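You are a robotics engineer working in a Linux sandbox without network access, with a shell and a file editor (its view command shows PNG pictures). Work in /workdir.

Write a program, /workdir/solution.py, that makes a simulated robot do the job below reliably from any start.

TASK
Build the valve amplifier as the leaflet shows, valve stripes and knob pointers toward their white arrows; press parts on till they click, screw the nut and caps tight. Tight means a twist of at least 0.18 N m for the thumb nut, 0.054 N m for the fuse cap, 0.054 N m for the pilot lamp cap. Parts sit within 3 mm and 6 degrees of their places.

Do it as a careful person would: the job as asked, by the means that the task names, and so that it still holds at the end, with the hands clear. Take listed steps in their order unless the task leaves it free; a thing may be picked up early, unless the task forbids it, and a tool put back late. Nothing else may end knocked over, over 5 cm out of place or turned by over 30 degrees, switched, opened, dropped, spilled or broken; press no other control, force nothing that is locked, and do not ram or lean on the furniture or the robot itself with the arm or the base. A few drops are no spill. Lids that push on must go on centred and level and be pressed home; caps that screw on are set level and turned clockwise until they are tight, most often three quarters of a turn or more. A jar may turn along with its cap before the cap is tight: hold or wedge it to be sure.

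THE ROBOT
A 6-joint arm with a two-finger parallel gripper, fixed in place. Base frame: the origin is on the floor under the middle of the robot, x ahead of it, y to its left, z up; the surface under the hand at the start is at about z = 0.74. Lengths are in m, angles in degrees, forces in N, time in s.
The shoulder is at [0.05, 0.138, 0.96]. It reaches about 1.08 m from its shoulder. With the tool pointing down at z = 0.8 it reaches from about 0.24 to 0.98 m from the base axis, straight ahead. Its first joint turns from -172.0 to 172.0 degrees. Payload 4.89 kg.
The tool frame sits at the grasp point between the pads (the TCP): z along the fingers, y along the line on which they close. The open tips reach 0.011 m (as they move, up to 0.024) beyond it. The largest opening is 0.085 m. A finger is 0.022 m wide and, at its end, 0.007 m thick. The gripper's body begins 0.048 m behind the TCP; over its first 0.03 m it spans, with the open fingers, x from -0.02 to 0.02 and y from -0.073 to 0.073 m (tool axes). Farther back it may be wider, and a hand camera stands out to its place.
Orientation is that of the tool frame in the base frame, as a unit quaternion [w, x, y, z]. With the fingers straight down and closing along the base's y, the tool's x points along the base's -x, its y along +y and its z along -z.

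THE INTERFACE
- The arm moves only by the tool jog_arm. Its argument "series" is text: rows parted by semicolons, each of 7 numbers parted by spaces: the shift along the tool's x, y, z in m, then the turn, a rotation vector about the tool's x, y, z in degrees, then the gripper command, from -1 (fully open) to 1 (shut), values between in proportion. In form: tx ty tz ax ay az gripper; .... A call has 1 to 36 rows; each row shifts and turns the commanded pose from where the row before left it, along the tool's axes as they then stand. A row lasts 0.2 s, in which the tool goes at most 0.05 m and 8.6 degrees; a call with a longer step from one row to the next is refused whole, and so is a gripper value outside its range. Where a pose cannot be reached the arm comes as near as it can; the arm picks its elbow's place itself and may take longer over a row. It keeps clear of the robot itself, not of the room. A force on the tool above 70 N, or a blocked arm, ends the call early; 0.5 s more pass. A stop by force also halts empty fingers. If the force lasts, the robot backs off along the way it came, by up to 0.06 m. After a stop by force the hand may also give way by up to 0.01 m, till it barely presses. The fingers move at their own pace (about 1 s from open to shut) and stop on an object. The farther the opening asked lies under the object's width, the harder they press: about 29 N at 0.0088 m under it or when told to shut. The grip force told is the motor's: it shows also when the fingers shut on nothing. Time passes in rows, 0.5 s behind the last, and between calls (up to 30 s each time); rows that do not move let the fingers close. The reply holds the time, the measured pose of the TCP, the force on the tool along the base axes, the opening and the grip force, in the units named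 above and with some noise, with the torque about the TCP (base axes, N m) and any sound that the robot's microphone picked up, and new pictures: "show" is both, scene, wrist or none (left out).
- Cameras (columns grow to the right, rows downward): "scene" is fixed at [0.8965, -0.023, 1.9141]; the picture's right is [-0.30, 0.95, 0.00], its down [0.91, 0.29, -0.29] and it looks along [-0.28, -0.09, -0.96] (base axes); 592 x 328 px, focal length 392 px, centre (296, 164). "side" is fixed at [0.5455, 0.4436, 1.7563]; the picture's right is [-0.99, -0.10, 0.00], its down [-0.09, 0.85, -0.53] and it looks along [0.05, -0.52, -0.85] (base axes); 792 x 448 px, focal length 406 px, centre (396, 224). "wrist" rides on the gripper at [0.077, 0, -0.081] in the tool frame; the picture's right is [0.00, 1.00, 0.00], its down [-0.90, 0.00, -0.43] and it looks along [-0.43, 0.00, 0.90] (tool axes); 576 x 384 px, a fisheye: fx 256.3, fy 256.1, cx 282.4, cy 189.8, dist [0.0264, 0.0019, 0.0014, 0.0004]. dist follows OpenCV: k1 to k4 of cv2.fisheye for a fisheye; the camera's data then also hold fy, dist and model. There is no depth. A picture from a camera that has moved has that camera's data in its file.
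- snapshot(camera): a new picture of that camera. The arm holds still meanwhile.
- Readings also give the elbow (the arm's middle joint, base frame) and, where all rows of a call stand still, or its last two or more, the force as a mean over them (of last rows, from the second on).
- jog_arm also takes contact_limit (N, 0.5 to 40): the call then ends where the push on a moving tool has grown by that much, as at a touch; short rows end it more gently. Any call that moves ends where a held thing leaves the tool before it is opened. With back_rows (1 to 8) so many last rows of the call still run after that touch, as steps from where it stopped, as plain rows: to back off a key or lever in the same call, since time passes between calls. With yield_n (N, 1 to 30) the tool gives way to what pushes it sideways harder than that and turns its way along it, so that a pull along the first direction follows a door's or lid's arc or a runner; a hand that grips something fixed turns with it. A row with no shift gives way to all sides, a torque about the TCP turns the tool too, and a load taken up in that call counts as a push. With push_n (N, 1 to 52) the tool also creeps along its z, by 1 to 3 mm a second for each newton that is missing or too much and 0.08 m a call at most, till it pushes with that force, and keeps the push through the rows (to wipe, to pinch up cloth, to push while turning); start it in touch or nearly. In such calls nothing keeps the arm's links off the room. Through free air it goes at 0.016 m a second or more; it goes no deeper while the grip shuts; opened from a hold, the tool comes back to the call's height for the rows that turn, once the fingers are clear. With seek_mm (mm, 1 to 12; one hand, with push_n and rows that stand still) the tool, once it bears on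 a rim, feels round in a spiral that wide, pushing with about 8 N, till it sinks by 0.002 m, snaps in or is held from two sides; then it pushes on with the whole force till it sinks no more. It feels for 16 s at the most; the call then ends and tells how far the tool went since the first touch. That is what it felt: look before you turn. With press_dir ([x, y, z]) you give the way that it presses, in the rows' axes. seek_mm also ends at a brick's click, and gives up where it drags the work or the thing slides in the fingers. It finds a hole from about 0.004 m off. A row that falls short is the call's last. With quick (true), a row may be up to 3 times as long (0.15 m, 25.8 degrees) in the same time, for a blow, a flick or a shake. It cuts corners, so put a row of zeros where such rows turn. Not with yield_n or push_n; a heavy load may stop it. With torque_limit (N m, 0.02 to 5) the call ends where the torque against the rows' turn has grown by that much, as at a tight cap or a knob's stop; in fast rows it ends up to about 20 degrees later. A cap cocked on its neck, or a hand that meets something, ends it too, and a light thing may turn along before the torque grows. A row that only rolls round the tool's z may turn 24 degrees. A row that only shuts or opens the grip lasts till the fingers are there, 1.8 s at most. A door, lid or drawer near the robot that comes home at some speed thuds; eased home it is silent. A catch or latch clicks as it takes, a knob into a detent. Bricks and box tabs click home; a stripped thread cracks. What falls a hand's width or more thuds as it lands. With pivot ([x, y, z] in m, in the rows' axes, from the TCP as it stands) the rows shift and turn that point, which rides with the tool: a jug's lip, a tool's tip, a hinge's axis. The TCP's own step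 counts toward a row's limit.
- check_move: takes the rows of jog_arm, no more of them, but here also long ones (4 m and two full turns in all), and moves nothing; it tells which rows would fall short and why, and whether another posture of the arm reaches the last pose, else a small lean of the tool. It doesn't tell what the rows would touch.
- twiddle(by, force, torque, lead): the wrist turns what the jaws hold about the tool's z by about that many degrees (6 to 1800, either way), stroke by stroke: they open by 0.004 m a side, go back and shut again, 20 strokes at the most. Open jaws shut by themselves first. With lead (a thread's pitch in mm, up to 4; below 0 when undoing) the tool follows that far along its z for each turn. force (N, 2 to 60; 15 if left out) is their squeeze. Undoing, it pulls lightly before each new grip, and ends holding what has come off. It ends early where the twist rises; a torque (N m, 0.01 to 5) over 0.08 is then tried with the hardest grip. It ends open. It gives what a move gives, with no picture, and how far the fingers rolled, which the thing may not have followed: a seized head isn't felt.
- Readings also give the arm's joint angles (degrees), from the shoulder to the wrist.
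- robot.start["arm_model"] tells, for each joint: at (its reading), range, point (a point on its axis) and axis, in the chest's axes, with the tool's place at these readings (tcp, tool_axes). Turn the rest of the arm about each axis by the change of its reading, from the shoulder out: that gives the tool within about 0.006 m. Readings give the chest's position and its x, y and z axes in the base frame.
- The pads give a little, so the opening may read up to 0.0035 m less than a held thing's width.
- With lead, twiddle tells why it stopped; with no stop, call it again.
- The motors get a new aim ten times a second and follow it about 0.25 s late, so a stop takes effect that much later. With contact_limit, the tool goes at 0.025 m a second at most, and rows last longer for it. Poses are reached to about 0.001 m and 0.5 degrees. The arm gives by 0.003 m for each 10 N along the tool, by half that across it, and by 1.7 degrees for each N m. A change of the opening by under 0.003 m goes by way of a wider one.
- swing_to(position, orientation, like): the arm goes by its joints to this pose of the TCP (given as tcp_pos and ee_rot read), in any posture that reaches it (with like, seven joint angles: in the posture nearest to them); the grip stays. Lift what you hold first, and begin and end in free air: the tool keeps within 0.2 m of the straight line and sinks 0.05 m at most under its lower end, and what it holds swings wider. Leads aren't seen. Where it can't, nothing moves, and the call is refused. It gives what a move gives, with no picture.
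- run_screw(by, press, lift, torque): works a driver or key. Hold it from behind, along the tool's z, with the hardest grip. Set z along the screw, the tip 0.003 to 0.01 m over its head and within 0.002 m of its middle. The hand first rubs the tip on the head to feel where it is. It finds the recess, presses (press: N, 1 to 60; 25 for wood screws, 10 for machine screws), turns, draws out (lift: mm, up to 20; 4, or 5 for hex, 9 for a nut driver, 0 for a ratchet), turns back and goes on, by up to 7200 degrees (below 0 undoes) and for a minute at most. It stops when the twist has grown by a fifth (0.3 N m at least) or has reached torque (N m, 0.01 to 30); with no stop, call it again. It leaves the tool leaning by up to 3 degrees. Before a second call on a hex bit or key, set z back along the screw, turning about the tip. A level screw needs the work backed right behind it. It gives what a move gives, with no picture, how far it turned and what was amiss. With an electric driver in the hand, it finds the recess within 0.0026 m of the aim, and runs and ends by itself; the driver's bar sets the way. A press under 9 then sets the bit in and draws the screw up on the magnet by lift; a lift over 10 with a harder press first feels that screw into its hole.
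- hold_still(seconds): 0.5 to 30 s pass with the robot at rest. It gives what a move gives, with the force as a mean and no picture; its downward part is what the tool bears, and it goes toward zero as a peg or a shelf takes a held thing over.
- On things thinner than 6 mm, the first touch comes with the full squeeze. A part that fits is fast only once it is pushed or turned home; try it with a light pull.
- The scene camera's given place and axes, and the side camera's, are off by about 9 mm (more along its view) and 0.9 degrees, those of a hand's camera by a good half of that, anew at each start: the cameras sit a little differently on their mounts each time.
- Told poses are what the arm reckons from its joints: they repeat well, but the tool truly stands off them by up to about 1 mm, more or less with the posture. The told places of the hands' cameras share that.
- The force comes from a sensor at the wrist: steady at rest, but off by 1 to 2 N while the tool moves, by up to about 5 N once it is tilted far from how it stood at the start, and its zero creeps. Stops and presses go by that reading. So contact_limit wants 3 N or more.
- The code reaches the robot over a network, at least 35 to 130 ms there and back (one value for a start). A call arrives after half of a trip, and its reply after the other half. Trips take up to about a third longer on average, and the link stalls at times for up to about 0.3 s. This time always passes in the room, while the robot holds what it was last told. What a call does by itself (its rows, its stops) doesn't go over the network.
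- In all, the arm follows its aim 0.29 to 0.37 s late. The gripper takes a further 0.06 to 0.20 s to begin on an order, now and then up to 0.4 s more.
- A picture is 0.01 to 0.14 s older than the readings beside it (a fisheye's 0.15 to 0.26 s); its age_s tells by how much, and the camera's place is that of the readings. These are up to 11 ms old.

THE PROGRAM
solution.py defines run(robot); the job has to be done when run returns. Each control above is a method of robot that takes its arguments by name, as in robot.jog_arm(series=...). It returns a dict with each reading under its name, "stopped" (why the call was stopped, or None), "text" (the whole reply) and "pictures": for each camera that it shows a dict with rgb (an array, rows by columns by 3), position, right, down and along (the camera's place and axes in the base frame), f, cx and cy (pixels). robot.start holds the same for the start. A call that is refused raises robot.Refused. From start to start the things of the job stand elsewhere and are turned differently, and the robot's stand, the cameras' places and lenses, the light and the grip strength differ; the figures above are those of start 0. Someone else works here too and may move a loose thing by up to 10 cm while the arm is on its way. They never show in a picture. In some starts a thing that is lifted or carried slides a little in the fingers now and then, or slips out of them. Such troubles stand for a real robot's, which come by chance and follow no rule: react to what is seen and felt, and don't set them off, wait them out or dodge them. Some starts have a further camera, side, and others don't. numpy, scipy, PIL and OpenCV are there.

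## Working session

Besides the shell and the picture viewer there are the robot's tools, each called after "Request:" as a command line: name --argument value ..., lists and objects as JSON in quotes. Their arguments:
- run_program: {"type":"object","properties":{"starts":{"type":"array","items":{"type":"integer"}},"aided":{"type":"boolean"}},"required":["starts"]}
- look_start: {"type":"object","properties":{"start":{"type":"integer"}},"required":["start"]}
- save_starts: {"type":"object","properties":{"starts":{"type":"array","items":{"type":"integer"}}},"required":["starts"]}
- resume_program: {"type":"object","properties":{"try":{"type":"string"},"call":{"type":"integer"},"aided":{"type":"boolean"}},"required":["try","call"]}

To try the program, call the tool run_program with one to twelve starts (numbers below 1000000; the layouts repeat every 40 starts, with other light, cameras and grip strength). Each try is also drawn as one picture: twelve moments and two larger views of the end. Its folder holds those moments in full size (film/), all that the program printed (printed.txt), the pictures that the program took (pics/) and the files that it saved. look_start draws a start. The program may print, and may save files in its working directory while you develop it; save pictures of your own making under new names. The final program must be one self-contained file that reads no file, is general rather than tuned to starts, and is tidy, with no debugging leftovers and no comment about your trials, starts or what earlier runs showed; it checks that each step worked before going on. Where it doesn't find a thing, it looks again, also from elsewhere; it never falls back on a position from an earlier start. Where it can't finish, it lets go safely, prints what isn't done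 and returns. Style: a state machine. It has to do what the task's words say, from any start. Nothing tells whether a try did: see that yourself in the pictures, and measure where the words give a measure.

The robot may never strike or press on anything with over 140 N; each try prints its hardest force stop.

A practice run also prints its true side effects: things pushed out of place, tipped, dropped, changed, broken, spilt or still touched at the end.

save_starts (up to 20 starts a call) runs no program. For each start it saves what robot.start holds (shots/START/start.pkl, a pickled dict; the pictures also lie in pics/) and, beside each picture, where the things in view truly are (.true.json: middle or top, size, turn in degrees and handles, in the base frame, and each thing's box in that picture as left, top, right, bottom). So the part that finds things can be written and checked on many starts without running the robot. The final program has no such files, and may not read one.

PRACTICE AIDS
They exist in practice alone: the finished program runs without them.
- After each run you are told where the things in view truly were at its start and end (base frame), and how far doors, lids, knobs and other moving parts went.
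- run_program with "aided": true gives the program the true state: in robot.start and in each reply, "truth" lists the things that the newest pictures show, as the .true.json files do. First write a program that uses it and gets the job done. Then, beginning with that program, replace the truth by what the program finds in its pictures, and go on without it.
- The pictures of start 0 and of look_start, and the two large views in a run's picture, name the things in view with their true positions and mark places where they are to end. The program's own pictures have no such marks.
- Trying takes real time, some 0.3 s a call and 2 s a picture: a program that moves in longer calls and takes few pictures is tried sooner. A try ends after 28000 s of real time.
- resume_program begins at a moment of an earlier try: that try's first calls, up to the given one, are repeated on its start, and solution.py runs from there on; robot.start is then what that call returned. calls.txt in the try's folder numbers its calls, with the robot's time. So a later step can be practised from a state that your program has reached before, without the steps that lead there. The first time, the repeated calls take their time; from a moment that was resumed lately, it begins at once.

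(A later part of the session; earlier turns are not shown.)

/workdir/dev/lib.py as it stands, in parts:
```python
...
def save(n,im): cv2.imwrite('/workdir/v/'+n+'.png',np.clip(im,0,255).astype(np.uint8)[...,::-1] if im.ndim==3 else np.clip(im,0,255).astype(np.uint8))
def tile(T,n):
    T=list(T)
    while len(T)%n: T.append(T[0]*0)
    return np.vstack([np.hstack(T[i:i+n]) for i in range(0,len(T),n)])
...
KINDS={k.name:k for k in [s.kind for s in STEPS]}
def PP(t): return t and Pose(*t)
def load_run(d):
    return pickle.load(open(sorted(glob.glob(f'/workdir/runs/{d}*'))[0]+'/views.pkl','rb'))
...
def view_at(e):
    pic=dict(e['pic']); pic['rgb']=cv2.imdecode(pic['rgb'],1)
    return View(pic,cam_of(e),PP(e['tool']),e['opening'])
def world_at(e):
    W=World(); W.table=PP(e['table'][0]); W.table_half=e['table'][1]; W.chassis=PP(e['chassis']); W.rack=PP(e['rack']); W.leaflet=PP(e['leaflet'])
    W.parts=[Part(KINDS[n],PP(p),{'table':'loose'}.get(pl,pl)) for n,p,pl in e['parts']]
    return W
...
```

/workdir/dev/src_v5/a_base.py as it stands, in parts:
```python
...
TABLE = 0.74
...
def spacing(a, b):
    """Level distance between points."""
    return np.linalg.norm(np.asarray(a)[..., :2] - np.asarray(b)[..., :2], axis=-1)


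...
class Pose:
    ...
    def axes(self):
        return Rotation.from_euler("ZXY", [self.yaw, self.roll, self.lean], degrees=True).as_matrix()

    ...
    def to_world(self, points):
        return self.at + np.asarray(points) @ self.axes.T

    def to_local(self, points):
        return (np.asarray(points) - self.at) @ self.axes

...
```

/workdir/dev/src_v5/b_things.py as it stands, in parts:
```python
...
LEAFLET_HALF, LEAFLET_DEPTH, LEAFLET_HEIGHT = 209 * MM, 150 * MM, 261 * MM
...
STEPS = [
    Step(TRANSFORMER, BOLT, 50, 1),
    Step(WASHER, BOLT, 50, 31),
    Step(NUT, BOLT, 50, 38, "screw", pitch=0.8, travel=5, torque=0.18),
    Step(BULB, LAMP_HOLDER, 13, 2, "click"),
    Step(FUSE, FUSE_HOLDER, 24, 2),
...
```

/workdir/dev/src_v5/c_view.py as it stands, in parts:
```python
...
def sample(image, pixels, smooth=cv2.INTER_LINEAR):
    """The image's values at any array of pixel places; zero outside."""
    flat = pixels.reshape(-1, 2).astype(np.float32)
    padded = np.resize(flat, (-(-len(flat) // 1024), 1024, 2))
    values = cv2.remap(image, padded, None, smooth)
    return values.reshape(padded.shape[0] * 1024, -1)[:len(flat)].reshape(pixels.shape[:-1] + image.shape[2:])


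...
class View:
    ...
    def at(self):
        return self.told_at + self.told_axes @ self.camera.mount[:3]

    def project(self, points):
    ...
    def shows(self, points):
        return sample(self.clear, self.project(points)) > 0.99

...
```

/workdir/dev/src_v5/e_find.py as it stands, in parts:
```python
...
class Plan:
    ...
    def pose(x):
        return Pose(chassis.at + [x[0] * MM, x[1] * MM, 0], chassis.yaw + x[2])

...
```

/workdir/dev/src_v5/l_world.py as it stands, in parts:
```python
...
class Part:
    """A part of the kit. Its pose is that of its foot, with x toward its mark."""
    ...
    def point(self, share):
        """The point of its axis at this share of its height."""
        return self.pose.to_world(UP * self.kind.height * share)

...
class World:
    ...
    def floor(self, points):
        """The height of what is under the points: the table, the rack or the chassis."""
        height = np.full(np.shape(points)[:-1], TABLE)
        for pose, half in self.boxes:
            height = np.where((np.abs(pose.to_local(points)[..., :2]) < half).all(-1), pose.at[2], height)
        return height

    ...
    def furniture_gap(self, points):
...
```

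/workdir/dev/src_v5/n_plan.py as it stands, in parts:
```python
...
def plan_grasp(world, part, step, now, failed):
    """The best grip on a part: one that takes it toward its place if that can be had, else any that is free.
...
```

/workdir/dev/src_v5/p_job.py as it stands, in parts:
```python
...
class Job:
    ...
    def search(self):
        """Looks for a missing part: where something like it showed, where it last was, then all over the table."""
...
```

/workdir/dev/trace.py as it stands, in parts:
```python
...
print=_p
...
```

```bash
cd /workdir && cat > dev/leafrect.py <<'E'
exec(open('/workdir/dev/lib.py').read())
out=[]
for d in sys.argv[2:]:
    R=load_run(d); W=world_at(R[-1]); L=W.leaflet
    sc=float(sys.argv[1])
    xs=np.linspace(-LEAFLET_HALF,LEAFLET_HALF,int(418*sc)); ts=np.linspace(1,0,int(300*sc))
    P=L.to_world(np.stack(np.broadcast_arrays(xs[None,:],ts[:,None]*LEAFLET_DEPTH,ts[:,None]*LEAFLET_HEIGHT),-1))
    nrm=L.axes@np.array([0,-LEAFLET_HEIGHT,LEAFLET_DEPTH]); nrm/=np.linalg.norm(nrm)
    best=np.zeros(P.shape[:2]); im=np.zeros(P.shape,np.uint8)
    for e in R:
        if e['step']>12 : continue
        v=view_at(e); v.camera.mount=R[-1]['mount']
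        dd=v.at-P; dist=np.linalg.norm(dd,axis=2)
        q=(dd@nrm)/dist**3*v.shows(P)*(np.min(v.at[2])>0.9)
        if e['held']: continue
        m=q>best; im[m]=sample(v.rgb,v.project(P),cv2.INTER_CUBIC)[m]; best[m]=q[m]
    out.append(im)
save('l',tile(out,2 if len(out)>1 else 1))
E
python3 dev/leafrect.py 1.5 031_start56 031_start57 031_start59 031_start62 031_start63 031_start64
```

```text
(no output)
```

View /workdir/v/l.png

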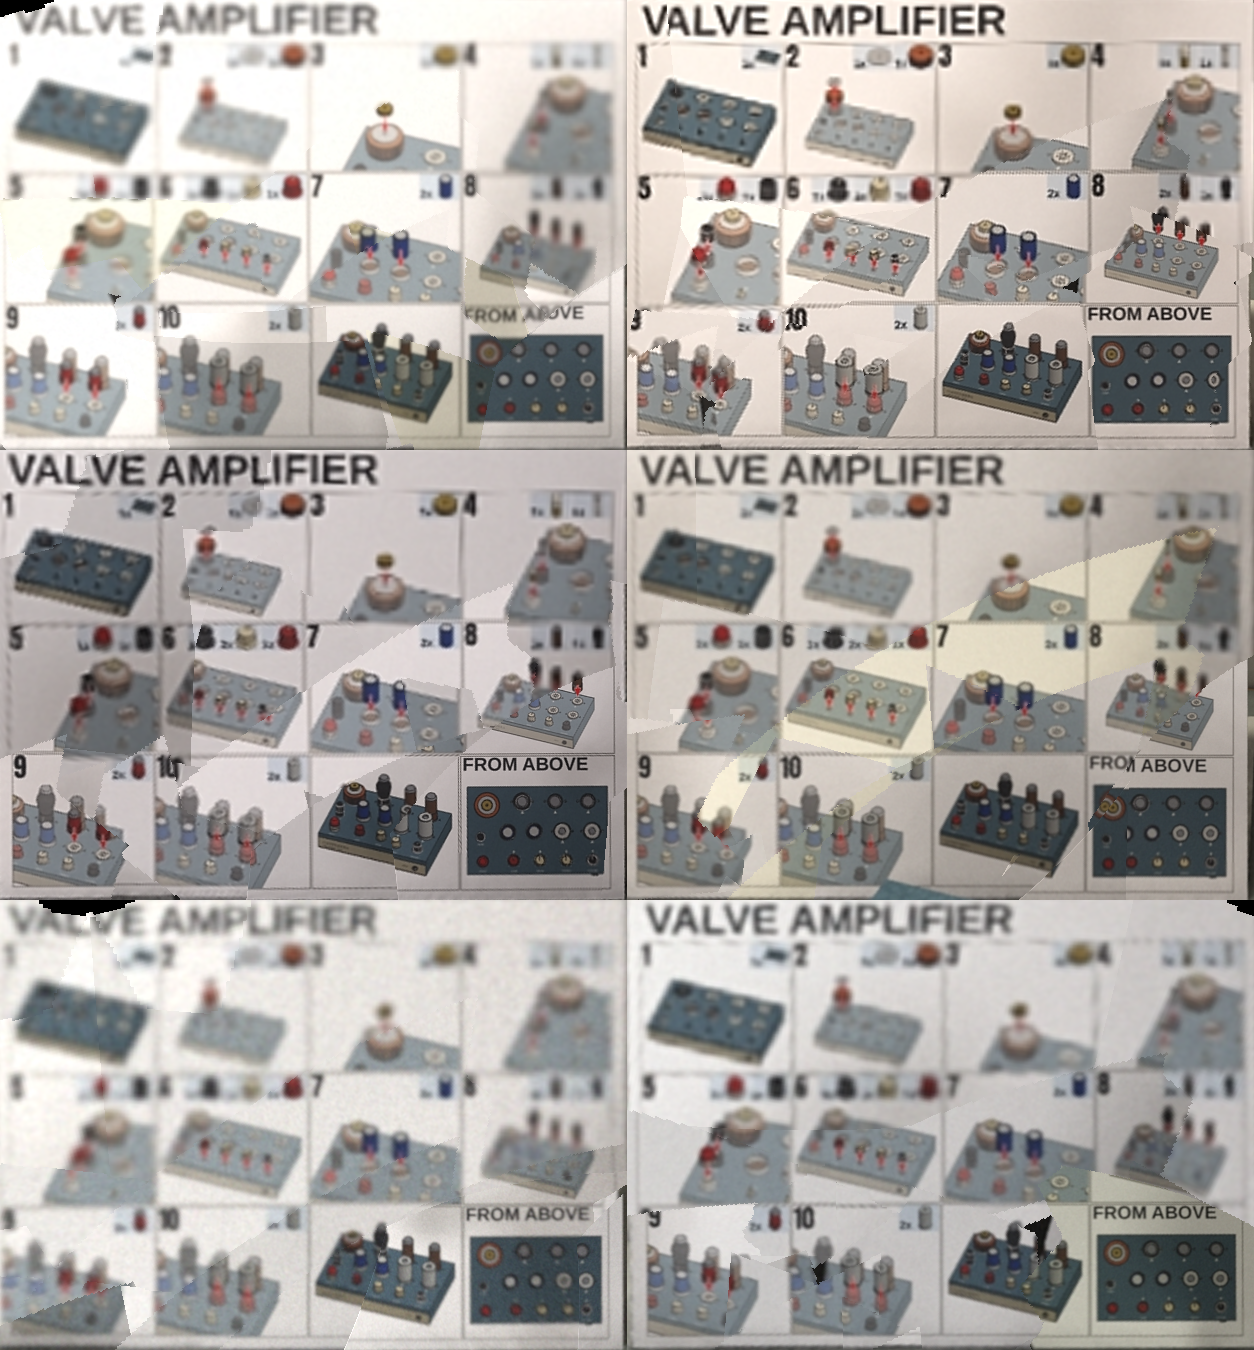

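Request:
run_program --starts '[67,68,69,70,72,73,75,76]'

```text
start 67: the program ran to its end; ended at 1219 s after 423 calls; force stops 0; side effects: none; picture: runs/032_start67/film.png
truly, at the start (base frame, m): amplifier chassis middle [0.712, -0.061, 0.793], turned -175.0 degrees; ring transformer middle [0.793, -0.241, 0.755], turned 16.0 degrees; clamping washer middle [0.586, 0.289, 0.773], turned -79.0 degrees; fuse middle [0.598, 0.226, 0.768], turned -79.0 degrees; rectifier valve middle [0.574, 0.352, 0.802], turned -59.0 degrees; power valve middle [0.653, 0.302, 0.794], turned -94.0 degrees; power valve middle [0.64, 0.365, 0.794], turned -49.0 degrees; small valve middle [0.678, 0.177, 0.783], turned -104.0 degrees; small valve middle [0.611, 0.164, 0.783], turned -69.0 degrees; valve shield middle [0.716, -0.53, 0.772], turned -62.0 degrees; valve shield middle [0.71, -0.242, 0.772], turned -23.0 degrees; can capacitor middle [0.834, -0.405, 0.765], turned 51.0 degrees; can capacitor middle [0.479, -0.238, 0.765], turned 88.0 degrees; red knob middle [0.873, -0.227, 0.75], turned 113.0 degrees; cream knob middle [0.534, -0.374, 0.75], turned 180.0 degrees; cream knob middle [0.867, -0.292, 0.75], turned 30.0 degrees
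truly, at the end (base frame, m): amplifier chassis middle [0.711, -0.06, 0.793], turned -175.0 degrees; ring transformer middle [0.832, -0.107, 0.812], turned 16.0 degrees; clamping washer middle [0.83, -0.107, 0.828], turned -92.0 degrees; rectifier valve middle [0.752, -0.123, 0.84], turned -176.0 degrees; power valve middle [0.677, -0.13, 0.832], turned -175.0 degrees; power valve middle [0.602, -0.137, 0.832], turned -175.0 degrees; small valve middle [0.587, -0.07, 0.821], turned -174.0 degrees; small valve middle [0.655, -0.064, 0.821], turned -175.0 degrees; valve shield middle [0.587, -0.07, 0.829], turned -63.0 degrees; valve shield middle [0.655, -0.064, 0.829], turned -23.0 degrees; can capacitor middle [0.719, -0.058, 0.821], turned 47.0 degrees; can capacitor middle [0.778, -0.05, 0.821], turned 92.0 degrees; red knob middle [0.759, 0.013, 0.81], turned -174.0 degrees; cream knob middle [0.7, 0.007, 0.81], turned -175.0 degrees; cream knob middle [0.64, 0.001, 0.81], turned -175.0 degrees; black knob middle [0.58, -0.004, 0.81], turned -174.0 degrees
left 0 [] 6set_down; 11aim:the part has slipped out of the fingers; 11search; 11set_down

start 68: the program ran to its end; ended at 1534 s after 534 calls; force stops 0; side effects: none; picture: runs/032_start68/film.png
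truly, at the start (base frame, m): amplifier chassis middle [0.788, -0.141, 0.793], turned -84.0 degrees; ring transformer middle [0.543, -0.473, 0.755], turned 119.0 degrees; clamping washer middle [0.739, 0.239, 0.773], turned -87.0 degrees; fuse middle [0.742, 0.175, 0.768], turned -87.0 degrees; rectifier valve middle [0.737, 0.303, 0.802], turned -67.0 degrees; power valve middle [0.807, 0.242, 0.794], turned -102.0 degrees; power valve middle [0.805, 0.306, 0.794], turned -57.0 degrees; small valve middle [0.813, 0.114, 0.783], turned -112.0 degrees; small valve middle [0.745, 0.111, 0.783], turned -77.0 degrees; valve shield middle [0.942, -0.543, 0.772], turned -125.0 degrees; valve shield middle [0.955, -0.472, 0.772], turned 21.0 degrees; can capacitor middle [0.591, -0.381, 0.765], turned 116.0 degrees; can capacitor middle [0.821, -0.501, 0.765], turned 162.0 degrees; red knob middle [0.617, -0.612, 0.75], turned 113.0 degrees; cream knob middle [0.582, -0.136, 0.75], turned 48.0 degrees; cream knob middle [0.7, -0.433, 0.75], turned 91.0 degrees
truly, at the end (base frame, m): amplifier chassis middle [0.787, -0.141, 0.793], turned -84.0 degrees; ring transformer middle [0.833, -0.02, 0.812], turned 52.0 degrees; clamping washer middle [0.833, -0.021, 0.828], turned -129.0 degrees; fuse middle [0.759, -0.013, 0.814], turned -102.0 degrees; rectifier valve middle [0.849, -0.099, 0.84], turned -84.0 degrees; power valve middle [0.857, -0.174, 0.832], turned -83.0 degrees; power valve middle [0.865, -0.248, 0.832], turned -84.0 degrees; small valve middle [0.798, -0.265, 0.821], turned -83.0 degrees; small valve middle [0.791, -0.197, 0.821], turned -84.0 degrees; valve shield middle [0.798, -0.265, 0.829], turned -126.0 degrees; valve shield middle [0.791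, -0.197, 0.829], turned 20.0 degrees; can capacitor middle [0.776, -0.074, 0.821], turned -112.0 degrees; can capacitor middle [0.784, -0.133, 0.821], turned -143.0 degrees; red knob middle [0.713, -0.094, 0.81], turned -83.0 degrees; cream knob middle [0.72, -0.153, 0.81], turned -83.0 degrees; cream knob middle [0.726, -0.213, 0.81], turned -82.0 degrees
left 0 [] 2set_down; 5set_down; 9aim:the part has slipped out of the fingers; 9search; 12set_down*5; 12set_down:the part has slipped out of the fingers*2; 12search*2; 15aim:the power valve does not show well in the fingers*2; 15set_down; 18set_down; 19set_down

start 69: the program ran to its end; ended at 1233 s after 437 calls; force stops 0; side effects: none; picture: runs/032_start69/film.png
truly, at the start (base frame, m): amplifier chassis middle [0.716, -0.243, 0.793], turned -82.0 degrees; ring transformer middle [0.82, -0.492, 0.755], turned 104.0 degrees; clamping washer middle [0.59, 0.14, 0.773], turned -92.0 degrees; fuse middle [0.588, 0.076, 0.768], turned -92.0 degrees; rectifier valve middle [0.592, 0.204, 0.802], turned -72.0 degrees; power valve middle [0.658, 0.138, 0.794], turned -107.0 degrees; power valve middle [0.66, 0.202, 0.794], turned -62.0 degrees; small valve middle [0.654, 0.01, 0.783], turned -117.0 degrees; small valve middle [0.586, 0.012, 0.783], turned -82.0 degrees; valve shield middle [0.542, -0.566, 0.772], turned 54.0 degrees; valve shield middle [0.623, -0.552, 0.772], turned -70.0 degrees; can capacitor middle [0.924, -0.549, 0.765], turned 167.0 degrees; can capacitor middle [0.493, -0.427, 0.765], turned 179.0 degrees; red knob middle [0.71, -0.519, 0.75], turned -77.0 degrees; cream knob middle [0.744, -0.685, 0.75], turned 162.0 degrees; cream knob middle [0.643,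 -0.722, 0.75], turned -114.0 degrees
truly, at the end (base frame, m): amplifier chassis middle [0.715, -0.243, 0.793], turned -82.0 degrees; ring transformer middle [0.758, -0.121, 0.812], turned 14.0 degrees; clamping washer middle [0.758, -0.121, 0.828], turned -49.0 degrees; fuse middle [0.684, -0.117, 0.814], turned -91.0 degrees; rectifier valve middle [0.776, -0.199, 0.84], turned -83.0 degrees; power valve middle [0.786, -0.274, 0.832], turned -82.0 degrees; power valve middle [0.796, -0.348, 0.832], turned -82.0 degrees; small valve middle [0.73, -0.366, 0.821], turned -82.0 degrees; small valve middle [0.721, -0.299, 0.821], turned -82.0 degrees; valve shield middle [0.721, -0.299, 0.829], turned 84.0 degrees; valve shield middle [0.73, -0.366, 0.829], turned -105.0 degrees; can capacitor middle [0.712, -0.236, 0.821], turned 166.0 degrees; can capacitor middle [0.702, -0.176, 0.821], turned 179.0 degrees; red knob middle [0.64, -0.198, 0.81], turned -83.0 degrees; cream knob middle [0.657, -0.317, 0.81], turned -81.0 degrees; cream knob middle [0.649, -0.257, 0.81], turned -82.0 degrees
left 0 [] 8set_down; 9set_down; 12set_down; 19aim:the part has slipped out of the fingers; 19search*2

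start 70: the program ran to its end; ended at 1142 s after 415 calls; force stops 0; side effects: none; picture: runs/032_start70/film.png
truly, at the start (base frame, m): amplifier chassis middle [0.613, -0.135, 0.793], turned -90.0 degrees; ring transformer middle [0.647, -0.348, 0.755], turned -84.0 degrees; clamping washer middle [0.496, 0.189, 0.773], turned -60.0 degrees; fuse middle [0.528, 0.134, 0.768], turned -60.0 degrees; rectifier valve middle [0.463, 0.244, 0.802], turned -40.0 degrees; power valve middle [0.554, 0.223, 0.794], turned -75.0 degrees; power valve middle [0.522, 0.278, 0.794], turned -30.0 degrees; small valve middle [0.619, 0.113, 0.783], turned -85.0 degrees; small valve middle [0.561, 0.078, 0.783], turned -50.0 degrees; valve shield middle [0.492, -0.485, 0.772], turned 164.0 degrees; valve shield middle [0.807, -0.604, 0.772], turned 177.0 degrees; can capacitor middle [0.822, -0.478, 0.765], turned 163.0 degrees; can capacitor middle [0.739, -0.346, 0.765], turned -143.0 degrees; red knob middle [0.482, -0.38, 0.75], turned -167.0 degrees; cream knob middle [0.564, -0.399, 0.75], turned -126.0 degrees; cream knob middle [0.572, -0.454, 0.75], turned -114.0 degrees
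truly, at the end (base frame, m): amplifier chassis middle [0.612, -0.135, 0.793], turned -90.0 degrees; ring transformer middle [0.67, -0.02, 0.812], turned -160.0 degrees; clamping washer middle [0.67, -0.02, 0.828], turned -62.0 degrees; rectifier valve middle [0.678, -0.1, 0.84], turned -90.0 degrees; power valve middle [0.678, -0.25, 0.832], turned -90.0 degrees; power valve middle [0.678, -0.175, 0.832], turned -88.0 degrees; small valve middle [0.61, -0.259, 0.821], turned -89.0 degrees; small valve middle [0.61, -0.191, 0.821], turned -90.0 degrees; valve shield middle [0.61, -0.191, 0.829], turned -166.0 degrees; valve shield middle [0.61, -0.259, 0.829], turned 131.0 degrees; can capacitor middle [0.61, -0.127, 0.821], turned 148.0 degrees; can capacitor middle [0.608, -0.067, 0.821], turned -144.0 degrees; red knob middle [0.544, -0.08, 0.81], turned -89.0 degrees; cream knob middle [0.544, -0.14, 0.81], turned -90.0 degrees; cream knob middle [0.544, -0.2, 0.81], turned -90.0 degrees; black knob middle [0.544, -0.26, 0.81], turned -88.0 degrees
left 0 [] 5set_down; 19set_down

start 72: the program ran to its end; ended at 1128 s after 385 calls; force stops 0; side effects: none; picture: runs/032_start72/film.png
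truly, at the start (base frame, m): amplifier chassis middle [0.629, -0.071, 0.793], turned -88.0 degrees; ring transformer middle [0.382, -0.22, 0.755], turned 173.0 degrees; clamping washer middle [0.471, 0.268, 0.773], turned -70.0 degrees; fuse middle [0.493, 0.208, 0.768], turned -70.0 degrees; rectifier valve middle [0.449, 0.328, 0.802], turned -50.0 degrees; power valve middle [0.535, 0.291, 0.794], turned -85.0 degrees; power valve middle [0.513, 0.351, 0.794], turned -40.0 degrees; small valve middle [0.578, 0.17, 0.783], turned -95.0 degrees; small valve middle [0.514, 0.147, 0.783], turned -60.0 degrees; valve shield middle [0.547, -0.463, 0.772], turned -86.0 degrees; valve shield middle [0.769, -0.421, 0.772], turned 33.0 degrees; can capacitor middle [0.501, -0.531, 0.765], turned -66.0 degrees; can capacitor middle [0.597, -0.536, 0.765], turned -176.0 degrees; red knob middle [0.366, -0.423, 0.75], turned 59.0 degrees; cream knob middle [0.453, -0.021, 0.75], turned 132.0 degrees; cream knob middle [0.481, -0.132, 0.75], turned -23.0 degrees
truly, at the end (base frame, m): amplifier chassis middle [0.627, -0.071, 0.793], turned -88.0 degrees; ring transformer middle [0.682, 0.046, 0.812], turned 80.0 degrees; clamping washer middle [0.68, 0.046, 0.828], turned -61.0 degrees; fuse middle [0.608, 0.058, 0.814], turned -100.0 degrees; rectifier valve middle [0.692, -0.034, 0.84], turned -88.0 degrees; power valve middle [0.695, -0.109, 0.832], turned -88.0 degrees; power valve middle [0.698, -0.184, 0.832], turned -88.0 degrees; small valve middle [0.63, -0.195, 0.821], turned -87.0 degrees; small valve middle [0.627, -0.127, 0.821], turned -87.0 degrees; valve shield middle [0.627, -0.127, 0.829], turned -72.0 degrees; valve shield middle [0.63, -0.195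, 0.829], turned 48.0 degrees; can capacitor middle [0.621, -0.003, 0.821], turned -21.0 degrees; can capacitor middle [0.625, -0.063, 0.821], turned 168.0 degrees; red knob middle [0.557, -0.019, 0.81], turned -89.0 degrees; cream knob middle [0.559, -0.079, 0.81], turned -88.0 degrees; cream knob middle [0.562, -0.139, 0.81], turned -89.0 degrees
left 0 []

start 73: the program ran to its end; ended at 877 s after 261 calls; force stops 0; side effects: none; picture: runs/032_start73/film.png
truly, at the start (base frame, m): amplifier chassis middle [0.534, -0.075, 0.793], turned 1.0 degrees; ring transformer middle [0.557, -0.311, 0.755], turned 75.0 degrees; clamping washer middle [0.551, 0.238, 0.773], turned -100.0 degrees; fuse middle [0.539, 0.175, 0.768], turned -100.0 degrees; rectifier valve middle [0.562, 0.301, 0.802], turned -80.0 degrees; power valve middle [0.618, 0.226, 0.794], turned -115.0 degrees; power valve middle [0.629, 0.289, 0.794], turned -70.0 degrees; small valve middle [0.595, 0.1, 0.783], turned -125.0 degrees; small valve middle [0.528, 0.112, 0.783], turned -90.0 degrees; valve shield middle [0.82, -0.629, 0.772], turned 100.0 degrees; valve shield middle [0.676, -0.511, 0.772], turned -163.0 degrees; can capacitor middle [0.538, -0.222, 0.765], turned 136.0 degrees; can capacitor middle [0.614, -0.499, 0.765], turned 101.0 degrees; red knob middle [0.428, -0.211, 0.75], turned -174.0 degrees; cream knob middle [0.717, -0.321, 0.75], turned -170.0 degrees; cream knob middle [0.582, -0.386, 0.75], turned 160.0 degrees
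truly, at the end (base frame, m): amplifier chassis middle [0.533, -0.074, 0.793], turned 1.0 degrees; ring transformer middle [0.417, -0.018, 0.812], turned 75.0 degrees; clamping washer middle [0.417, -0.019, 0.828], turned -135.0 degrees; fuse middle [0.404, -0.092, 0.814], turned -153.0 degrees; rectifier valve middle [0.562, 0.301, 0.802], turned -80.0 degrees; power valve middle [0.618, 0.226, 0.794], turned -115.0 degrees; power valve middle [0.629, 0.289, 0.794], turned -70.0 degrees; small valve middle [0.595, 0.1, 0.783], turned -125.0 degrees; small valve middle [0.528, 0.112, 0.783], turned -90.0 degrees; valve shield middle [0.82, -0.629, 0.772], turned 100.0 degrees; valve shield middle [0.676, -0.511, 0.772], turned -163.0 degrees; can capacitor middle [0.538, -0.222, 0.765], turned 136.0 degrees; can capacitor middle [0.614, -0.499, 0.765], turned 101.0 degrees; red knob middle [0.48, -0.144, 0.81], turned 1.0 degrees; cream knob middle [0.785, -0.254, 0.752], turned 31.0 degrees; cream knob middle [0.54, -0.142, 0.81], turned 2.0 degrees
left 11 [] 9aim:the part has slipped out of the fingers; 9search*21; 9make_room*10; 9make_room:there is no room to grip the cream knob*10

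start 75: the program ran to its end; ended at 1186 s after 410 calls; force stops 0; side effects: none; picture: runs/032_start75/film.png
truly, at the start (base frame, m): amplifier chassis middle [0.713, -0.115, 0.793], turned -91.0 degrees; ring transformer middle [0.748, -0.353, 0.755], turned -93.0 degrees; clamping washer middle [0.564, 0.252, 0.773], turned -123.0 degrees; fuse middle [0.529, 0.199, 0.768], turned -123.0 degrees; rectifier valve middle [0.599, 0.306, 0.802], turned -103.0 degrees; power valve middle [0.621, 0.216, 0.794], turned -138.0 degrees; power valve middle [0.656, 0.269, 0.794], turned -93.0 degrees; small valve middle [0.552, 0.108, 0.783], turned -148.0 degrees; small valve middle [0.495, 0.145, 0.783], turned -113.0 degrees; valve shield middle [0.609, -0.501, 0.772], turned -102.0 degrees; valve shield middle [0.576, -0.395, 0.772], turned -150.0 degrees; can capacitor middle [0.428, -0.387, 0.765], turned -4.0 degrees; can capacitor middle [0.466, -0.558, 0.765], turned -56.0 degrees; red knob middle [0.564, -0.149, 0.75], turned 133.0 degrees; cream knob middle [0.528, -0.208, 0.75], turned 90.0 degrees; cream knob middle [0.64, -0.354, 0.75], turned -24.0 degrees
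truly, at the end (base frame, m): amplifier chassis middle [0.712, -0.114, 0.793], turned -91.0 degrees; ring transformer middle [0.771, -0.001, 0.812], turned -78.0 degrees; clamping washer middle [0.772, 0.0, 0.828], turned 128.0 degrees; fuse middle [0.7, 0.016, 0.814], turned -138.0 degrees; rectifier valve middle [0.779, -0.081, 0.84], turned -91.0 degrees; power valve middle [0.777, -0.156, 0.832], turned -91.0 degrees; power valve middle [0.776, -0.231, 0.832], turned -91.0 degrees; small valve middle [0.708, -0.238, 0.821], turned -90.0 degrees; small valve middle [0.709, -0.17, 0.821], turned -91.0 degrees; valve shield middle [0.708, -0.238, 0.829], turned -102.0 degrees; valve shield middle [0.709, -0.17, 0.829], turned -121.0 degrees; can capacitor middle [0.709, -0.046, 0.821], turned 116.0 degrees; can capacitor middle [0.71, -0.106, 0.821], turned -56.0 degrees; red knob middle [0.645, -0.058, 0.81], turned -91.0 degrees; cream knob middle [0.644, -0.118, 0.81], turned -90.0 degrees; cream knob middle [0.643, -0.178, 0.81], turned -91.0 degrees
left 0 [] 5set_down; 6set_down; 10set_down

start 76: the program ran to its end; ended at 1205 s after 427 calls; force stops 0; side effects: none; picture: runs/032_start76/film.png
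truly, at the start (base frame, m): amplifier chassis middle [0.777, -0.012, 0.793], turned -87.0 degrees; ring transformer middle [0.726, -0.266, 0.755], turned 65.0 degrees; clamping washer middle [0.651, 0.357, 0.773], turned -95.0 degrees; rectifier valve middle [0.657, 0.42, 0.802], turned -75.0 degrees; power valve middle [0.719, 0.35, 0.794], turned -110.0 degrees; power valve middle [0.725, 0.414, 0.794], turned -65.0 degrees; small valve middle [0.707, 0.223, 0.783], turned -120.0 degrees; small valve middle [0.639, 0.229, 0.783], turned -85.0 degrees; valve shield middle [0.642, -0.521, 0.772], turned -42.0 degrees; valve shield middle [0.883, -0.239, 0.772], turned 169.0 degrees; can capacitor middle [0.701, -0.423, 0.765], turned -149.0 degrees; can capacitor middle [0.723, -0.351, 0.765], turned -23.0 degrees; red knob middle [0.955, -0.258, 0.75], turned -55.0 degrees; cream knob middle [0.584, -0.332, 0.75], turned -171.0 degrees; cream knob middle [0.809, -0.457, 0.75], turned 12.0 degrees; black knob middle [0.521, -0.199, 0.75], turned 49.0 degrees
truly, at the end (base frame, m): amplifier chassis middle [0.776, -0.012, 0.793], turned -87.0 degrees; ring transformer middle [0.829, 0.105, 0.812], turned -40.0 degrees; clamping washer middle [0.828, 0.105, 0.828], turned -135.0 degrees; rectifier valve middle [0.84, 0.026, 0.84], turned -88.0 degrees; power valve middle [0.844, -0.049, 0.832], turned -88.0 degrees; power valve middle [0.847, -0.124, 0.832], turned -88.0 degrees; small valve middle [0.78, -0.136, 0.821], turned -86.0 degrees; small valve middle [0.776, -0.068, 0.821], turned -87.0 degrees; valve shield middle [0.776, -0.068, 0.829], turned -13.0 degrees; valve shield middle [0.78, -0.136, 0.829], turned 168.0 degrees; can capacitor middle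 [0.773, -0.004, 0.821], turned -164.0 degrees; can capacitor middle [0.769, 0.056, 0.821], turned 97.0 degrees; red knob middle [0.705, 0.04, 0.81], turned -88.0 degrees; cream knob middle [0.708, -0.02, 0.81], turned -87.0 degrees; cream knob middle [0.711, -0.08, 0.81], turned -87.0 degrees; black knob middle [0.714, -0.14, 0.81], turned -87.0 degrees
left 0 [] 5search; 7pick:the fingers did not close on the red knob; 7set_down; 18set_down
```

```bash
cd /workdir && grep -n '^9 \|TROUBLE' runs/032_start73/trace.txt | head -24 | cut -c1-170; cat dev/vs.py; python3 - <<'E'
exec(open('/workdir/dev/lib.py').read())
R=load_run('032_start73')
e=R[-1]; W=world_at(e)
print('leaflet',W.leaflet.at,W.leaflet.yaw,'chassis',W.chassis.at,W.chassis.yaw)
print(W.leaflet.to_local([0.785,-0.254,0.752]))
for e in R:
    if e['step']==9: print(e['n'],e['state'],np.round(e['tool'][0],3),e['part'] and (np.round(e['part'][1][0],3),np.round(e['part'][1][1:]),e['part'][2]))
E
```

```text
194:9 cream knob approach #181 t661 r724 at[0.540 -0.143 0.867] y80 l-0 w30.4 part[0.717 -0.320 0.740] s0.56
196:9 cream knob pick #183 t666 r729 at[0.717 -0.320 0.841] y80 l-0 w39.8 part[0.717 -0.321 0.740] s0.58
199:9 cream knob aim #189 t678 r737 at[0.718 -0.321 0.801] y80 l-0 w21.5 h-25.5 held[0.0 0.0 -30.1]
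200:   TROUBLE the part has slipped out of the fingers
201:9 cream knob recover #189 t684 r742 at[0.622 -0.173 0.855] y-73 l-0 w6.6 h29.3 held[0.0 0.0 -30.1]
202:9 cream knob search #191 t687 r744 at[0.623 -0.174 0.901] y-73 l-0 w14.8
203:9 cream knob approach #193 t692 r749 at[0.585 -0.163 0.990] y-15 l-7 w84.6 part[0.797 -0.254 0.754] s0.52
204:9 cream knob make_room #193 t692 r750 at[0.585 -0.163 0.990] y-15 l-7 w84.6
205:   TROUBLE there is no room to grip the cream knob
206:9 cream knob recover #193 t692 r750 at[0.585 -0.163 0.990] y-15 l-7 w84.6
207:9 cream knob search #195 t695 r751 at[0.585 -0.163 0.990] y-15 l-7 w84.6
208:9 cream knob approach #197 t699 r756 at[0.772 -0.286 0.989] y52 l0 w84.6 part[0.784 -0.252 0.740] s0.45
209:9 cream knob approach #199 t710 r767 at[0.783 -0.257 0.842] y-98 l11 w40.6 part[0.790 -0.261 0.754] s0.54
210:9 cream knob make_room #199 t710 r767 at[0.783 -0.257 0.842] y-98 l11 w40.6
211:   TROUBLE there is no room to grip the cream knob
212:9 cream knob recover #199 t710 r767 at[0.783 -0.257 0.842] y-98 l11 w40.6
213:9 cream knob search #201 t715 r770 at[0.784 -0.257 0.900] y-98 l11 w48.4
214:9 cream knob approach #203 t719 r774 at[0.821 -0.177 0.990] y-54 l0 w85.0 part[0.790 -0.262 0.754] s0.41
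215:9 cream knob make_room #203 t719 r774 at[0.821 -0.177 0.990] y-54 l0 w85.0
216:   TROUBLE there is no room to grip the cream knob
217:9 cream knob recover #203 t719 r775 at[0.821 -0.177 0.990] y-54 l0 w85.0
218:9 cream knob search #205 t722 r776 at[0.821 -0.177 0.990] y-54 l0 w85.0
219:9 cream knob approach #207 t725 r779 at[0.607 -0.196 0.990] y-18 l-0 w85.0 part[0.790 -0.262 0.754] s0.49
220:9 cream knob make_room #207 t725 r780 at[0.607 -0.196 0.990] y-18 l-0 w85.0
exec(open('/workdir/dev/lib.py').read())
T=[]
for spec in sys.argv[1:]:
    run,ns=spec.split(':'); R=load_run(run)
    for n in ns.split(','):
        e=min(R,key=lambda e:abs(e['n']-int(n))); v=view_at(e); im=v.rgb.copy()
        for name,p,pl in e['parts']:
            if pl!='hand': cv2.circle(im,tuple(v.project(PP(p).to_world(UP*KINDS[name].height/2)).astype(int)),2,(0,255,0),-1)
        im=im[10:300,90:470].copy(); cv2.putText(im,f"{run[-2:]} {e['n']} {e['state']} {e['part'] and e['part'][0]}",(2,14),0,0.5,(255,255,0),1); T.append(im)
save('a',tile(T,min(len(T),4)))
leaflet [ 0.80069236 -0.01865495  0.74      ] -97.84154516393026 chassis [ 0.53363046 -0.07363477  0.79602119] 1.20371250480971
[0.23528535 0.01656342 0.012     ]
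183 approach [ 0.717 -0.32   0.841] (array([ 0.717, -0.32 ,  0.74 ]), array([0., 0., 0.]), 'loose')
193 search [ 0.584 -0.163  0.99 ] (array([ 0.622, -0.174,  0.855]), array([-73.,  -0.,  -0.]), 'lost')
197 search [ 0.772 -0.286  0.989] (array([ 0.797, -0.254,  0.754]), array([198.,  95.,   0.]), 'loose')
199 approach [ 0.783 -0.256  0.842] (array([ 0.784, -0.252,  0.74 ]), array([0., 0., 0.]), 'loose')
203 search [ 0.821 -0.177  0.99 ] (array([ 0.79 , -0.261,  0.754]), array([122.,  95.,   0.]), 'loose')
207 search [ 0.607 -0.196  0.99 ] (array([ 0.79 , -0.262,  0.754]), array([125.,  95.,   0.]), 'loose')
211 search [ 0.745 -0.507  0.989] (array([ 0.79 , -0.262,  0.754]), array([122.,  95.,   0.]), 'loose')
215 search [ 0.652 -0.371  0.99 ] (array([ 0.791, -0.264,  0.754]), array([126.,  95.,   0.]), 'loose')
217 approach [ 0.784 -0.257  0.842] (array([ 0.785, -0.253,  0.74 ]), array([0., 0., 0.]), 'loose')
221 search [ 0.806 -0.009  0.99 ] (array([ 0.79 , -0.261,  0.754]), array([123.,  95.,   0.]), 'loose')
223 search [ 0.63  -0.046  0.991] (array([ 0.79 , -0.261,  0.754]), array([123.,  95.,   0.]), 'loose')
225 search [ 0.449 -0.17   0.991] (array([ 0.79 , -0.261,  0.754]), array([123.,  95.,   0.]), 'loose')
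227 search [ 0.73  -0.528  0.991] (array([ 0.79 , -0.261,  0.754]), array([123.,  95.,   0.]), 'loose')
229 search [ 0.409 -0.428  0.991] (array([ 0.79 , -0.261,  0.754]), array([123.,  95.,   0.]), 'loose')
231 search [ 0.661 -0.572  0.992] (array([ 0.79 , -0.261,  0.754]), array([123.,  95.,   0.]), 'loose')
233 search [ 0.403 -0.009  0.99 ] (array([ 0.79 , -0.261,  0.754]), array([123.,  95.,   0.]), 'loose')
235 search [0.84  0.152 0.99 ] (array([ 0.79 , -0.261,  0.754]), array([123.,  95.,   0.]), 'loose')
237 search [0.621 0.223 0.991] (array([ 0.79 , -0.261,  0.754]), array([123.,  95.,   0.]), 'loose')
239 search [ 0.421 -0.577  0.995] (array([ 0.79 , -0.261,  0.754]), array([123.,  95.,   0.]), 'loose')
241 search [0.448 0.151 0.991] (array([ 0.79 , -0.261,  0.754]), array([123.,  95.,   0.]), 'loose')
243 search [ 0.79 -0.22  0.99] (array([ 0.79 , -0.261,  0.754]), array([123.,  95.,   0.]), 'loose')
247 search [ 0.752 -0.25   0.991] (array([ 0.79 , -0.262,  0.754]), array([122.,  95.,   0.]), 'loose')
251 search [ 0.822 -0.242  0.991] (array([ 0.79 , -0.262,  0.754]), array([120.,  95.,   0.]), 'loose')
253 approach [ 0.783 -0.256  0.842] (array([ 0.784, -0.252,  0.74 ]), array([0., 0., 0.]), 'loose')
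257 search [ 0.644 -0.168  0.99 ] (array([ 0.79 , -0.261,  0.754]), array([122.,  95.,   0.]), 'loose')
259 approach [ 0.787 -0.264  0.842] (array([ 0.788, -0.257,  0.74 ]), array([0., 0., 0.]), 'loose')
```

View /workdir/runs/032_start73/film.png

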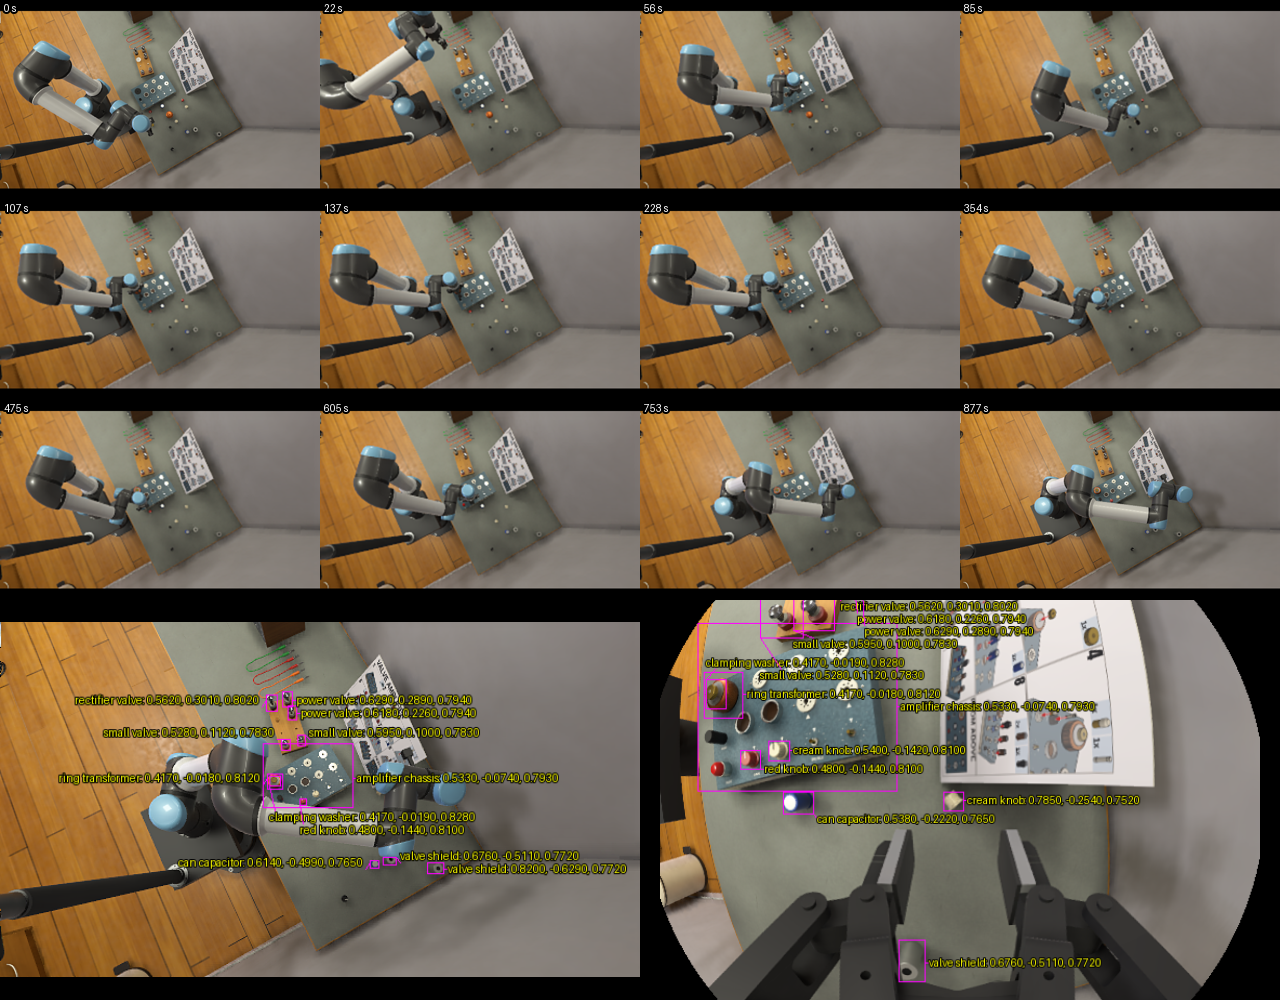

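```bash
cd /workdir && cat dev/xdrop.py | cut -c1-220; echo ------; cat dev/xslip.py | cut -c1-220; ls runs | sed 's/_start.*//' | uniq -c | tr '\n' ' '; python3 - <<'E'
exec(open('/workdir/dev/lib.py').read())
R=load_run('032_start73')
e=[e for e in R if e['n']==203][0]; W=world_at(e); p=Part(KINDS['cream knob'],PP(e['part'][1])); W.parts=[q for q in W.parts if spacing(q.pose.at,p.pose.at)>0.02]+[p]
now=PP(e['tool'])
print('with leaflet',plan_grasp(W,p,STEPS[9],now,()))
W.leaflet=None; print('without',plan_grasp(W,p,STEPS[9],now,()))
E
```

```text
import os as _os
def _drop_run(self):
    _ST['job']=self; rng=np.random.default_rng(int(_os.getcwd().split('start')[-1])); arm=self.arm
    state=self.survey
    while state!=self.choose: _ST['s']=state.__name__; state=state()
    W=self.world; drops=[]
    for step in list(STEPS):
        self.todo=[step]; self.tries.clear(); state=self.choose
        try:
            while state not in(self.aim,self.set_down,self.search,self.finish): _ST['s']=state.__name__; state=state()
            if state in(self.search,self.finish): continue
            r=np.hypot(*self.bare[:,:2].T); spots=self.bare[(r>0.4)&(r<0.85)]
            spots=spots[((spots-W.rack.at)@unit(W.rack.at-W.chassis.at)<0.1)]
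            spot=spots[np.argmax(np.minimum(W.gap(spots+UP*0.005),0.09)+0.5*np.minimum(W.inside_table(spots),0.12)+rng.uniform(0,0.01,len(spots)))]
            way=along(heading(spot)+rng.uniform(-90,90))
            t=holding(self.held,Pose(spot+UP*rng.uniform(0.08,0.13),heading(spot)+rng.uniform(-60,60)))
            self.travel(t.shifted(-way*0.09)); rows=[[*(way*0.03)@arm.axes,0,0,0]]*4
            arm.opening=self.part.kind.width*MM+0.012
            arm.send(rows); part=self.part; self.held=None; part.pose=Pose(spot); W.parts.remove(part); arm.opening=FULL_OPENING
            arm.call('hold_still',seconds=2)
            _ST['s']='fallen'
            for side,z in((0,0.99),(60,0.93)):
                p=vantage(W,spot,side)
                if p: self.travel(p.at_height(z)); self.look()
            tr=[t for t in arm.reply.get('truth',[]) if part.kind.name.split()[-1] in t['name'] and spacing(t['centre'],spot)<0.25]
            tr=min(tr,key=lambda t:spacing(t['centre'],spot)) if tr else None
            if tr: part.pose=Pose(np.array([*tr['centre'][:2],TABLE]))
            drops.append(f"{part.kind.name[:9]}:{tr and tr['tilt']}@{tr and round(spacing(tr['centre'],spot)*100)}")
            _ST['s']='fallen2'; p=Pose(part.pose.at-along(heading(spot))*0.0,heading(spot)).at_height(0.86)
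            if W.room(p,0.06)>0.01: arm.opening=0.06; self.travel(p); self.look()
            part.place='junk'; W.parts.append(part)
        except Trouble as e:
            _p('TROUBLE',e)
            if self.held: self.let_go()
            arm.move(lifted(arm.pose,1.0),step=0.02)
    _print(' '.join(drops))
_normal=_run
def _run(self):
    return _drop_run(self) if int(_os.getcwd().split('start')[-1]) in DROPS else _normal(self)
DROPS=(2,3,7,8)
------

import os as _os
_rng=np.random.default_rng(int(_os.getcwd().split('start')[-1])+SEED); _D={'done':set(),'out':[]}
_follow=Arm.follow
def follow(self,poses,**k):
    j=_ST['job']; key=len(j.todo)
    if j.held and _ST['s']=='aim' and key not in _D['done'] and _sys._getframe(1).f_code.co_name=='travel':
        _D['done'].add(key)
        if _rng.random()<PROB:
            cut=int(min(len(poses),_rng.integers(1,len(poses)+3))); keep=self.opening
            _follow(self,poses[:cut]); self.opening=j.width+0.008
            rest=(poses[cut:]+[poses[-1]]*4)[:4]; _follow(self,[self.pose]+rest); self.opening=keep; self.send([[0]*6]*4,show='wrist')
            kname=j.part.kind.name.split()[-1]
            tr=[t for t in self.reply.get('truth',[]) if kname in t['name'].split()[-1] and not any(p is not j.part and spacing(p.point(.5),t['centre'])<0.012 for p in j.world.parts)]
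            tr=min(tr,key=lambda t:spacing(t['centre'],self.pose.at)) if tr else None
            _D['cur']=f"{20-key}{j.part.kind.name[:4]}:"+(f"{tr['tilt']}z{(tr['centre'][2]-TABLE)*1e3:.0f}" if tr else '?'); _p('   DROPPED',_D['cur'],tr)
            raise Trouble('test drop')
    return _follow(self,poses,**k)
Arm.follow=follow
def screw(self): return self.release
Job.screw=screw
def check(self):
    if self.step.fastening=='screw': self.tries['regrip']=9
    n=len(self.todo); s=_check(self)
    if len(self.todo)<n and _D.get('cur'): _D['out'].append(_D.pop('cur')+' ok')
    return s
_check=Job.check; Job.check=check
def search(self):
    if self.tries['search']>=8: return self.finish
    return _search(self)
_search=Job.search; Job.search=search
def finish(self):
    if self.todo:
        _D['out'].append(_D.pop('cur',f'{20-len(self.todo)}nodrop')+' FAIL'); _p('   GIVEUP')
        if self.held:
            try: self.set_down()
            except Trouble: self.let_go()
        self.arm.move(lifted(self.arm.pose,1.0),step=0.02)
        k=self.todo.pop(0).kind; self.tries.clear(); self.part=None
        if k is TRANSFORMER: del self.todo[:2]
        if k is WASHER: del self.todo[:1]
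        return self.choose
    _print(', '.join(_D['out'])); return _finish(self)
_finish=Job.finish; Job.finish=finish
      1 003       1 004       1 005       1 006       1 007       1 008       1 009       1 010       1 011       1 012       1 013       2 014       8 015       1 016       6 017       8 018       1 019       1 020       8 021       4 022       8 023       8 024       8 025       3 026       8 027       8 028       8 029       8 030       8 031       8 032 with leaflet None
without Grasp(pose=Pose(at=array([ 0.7770244 , -0.24055203,  0.76398517]), yaw=np.float64(121.84814920520515), lean=45, roll=0.0), opening=np.float64(0.043), direct=False, tilt=np.float64(95.0), righted=np.float64(6.0))
```

```bash
cd /workdir && python3 - <<'E'
exec(open('/workdir/dev/lib.py').read())
import re,os
for d in sorted(glob.glob('runs/0[23]*')):
    if not os.path.exists(d+'/views.pkl') or not os.path.exists(d+'/trace.txt'): continue
    t=open(d+'/trace.txt').read().split('\n')
    drops=[i for i,l in enumerate(t) if 'TROUBLE the part has slipped' in l]
    if not drops: continue
    R=pickle.load(open(d+'/views.pkl','rb'))
    if 'parts' not in R[-1]: continue
    W=world_at(R[-1])
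    for i in drops:
        m=re.search(r'^(\d+) (.*) recover #(\d+).*at\[(\S+) (\S+) (\S+)\]',t[i+1]); 
        if not m: continue
        n=int(m[3]); at=np.array([float(m[k]) for k in (4,5,6)])
        f=[e for e in R if e['n']>n and e['step']==int(m[1]) and e['part'] and e['part'][2] in('loose','table')]
        if not f: print(d[5:],m[2],'not found'); continue
        k=f[min(1,len(f)-1)] if f[min(1,len(f)-1)]['state']=='approach' and spacing(f[0]['part'][1][0],f[min(1,len(f)-1)]['part'][1][0])<0.04 else f[0]
        p=Part(KINDS[k['part'][0]],PP(k['part'][1])); c=p.point(.5)
        fl=W.floor(c); g=W.furniture_gap(np.array([[*c[:2],TABLE+.01]]))[0]
        print(d[9:],m[2][:8],f'over{(W.floor(at)-TABLE)*1e3:.0f} z{at[2]:.2f} went{spacing(c,at)*1e3:.0f} on{(fl-TABLE)*1e3:.0f} lean{p.pose.lean:.0f} gap{g*1e3:.0f}')
E
```

```text
start0 capacito over56 z0.92 went97 on0 lean0 gap70
start20 transfor over0 z0.80 went1 on0 lean0 gap60
start20 thumb nu over0 z0.89 went119 on0 lean0 gap110
start20 cream kn over0 z0.88 went42 on0 lean95 gap68
start22 transfor over0 z0.89 went115 on0 lean0 gap206
start25 cream kn over0 z0.85 went202 on0 lean0 gap280
start26 capacito over0 z0.92 went156 on0 lean90 gap132
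start36 capacito over0 z0.92 went112 on0 lean0 gap246
start47 transfor over0 z0.89 went1 on0 lean0 gap114
start47 black kn over56 z0.86 went93 on0 lean180 gap70
start45 transfor over0 z0.80 went2 on0 lean0 gap122
start45 transfor over56 z0.89 went93 on56 lean0 gap-46
start50 red knob over0 z0.86 went80 on0 lean0 gap88
start50 black kn over0 z0.88 went101 on0 lean95 gap93
start50 black kn over0 z0.88 went192 on0 lean0 gap90
start59 red knob over0 z0.85 went45 on0 lean0 gap99
start62 thumb nu over0 z0.89 went54 on0 lean0 gap140
start62 shield over56 z0.94 went144 on0 lean90 gap76
start63 shield over0 z0.88 went55 on0 lean90 gap260
start67 capacito over0 z0.92 went61 on0 lean90 gap88
start68 cream kn over0 z0.88 went31 on0 lean0 gap120
start68 capacito over0 z0.88 went154 on0 lean90 gap156
start68 capacito over0 z0.86 went58 on0 lean90 gap79
start69 shield over56 z0.93 went109 on0 lean0 gap69
start73 cream kn over0 z0.85 went180 on0 lean0 gap21
```

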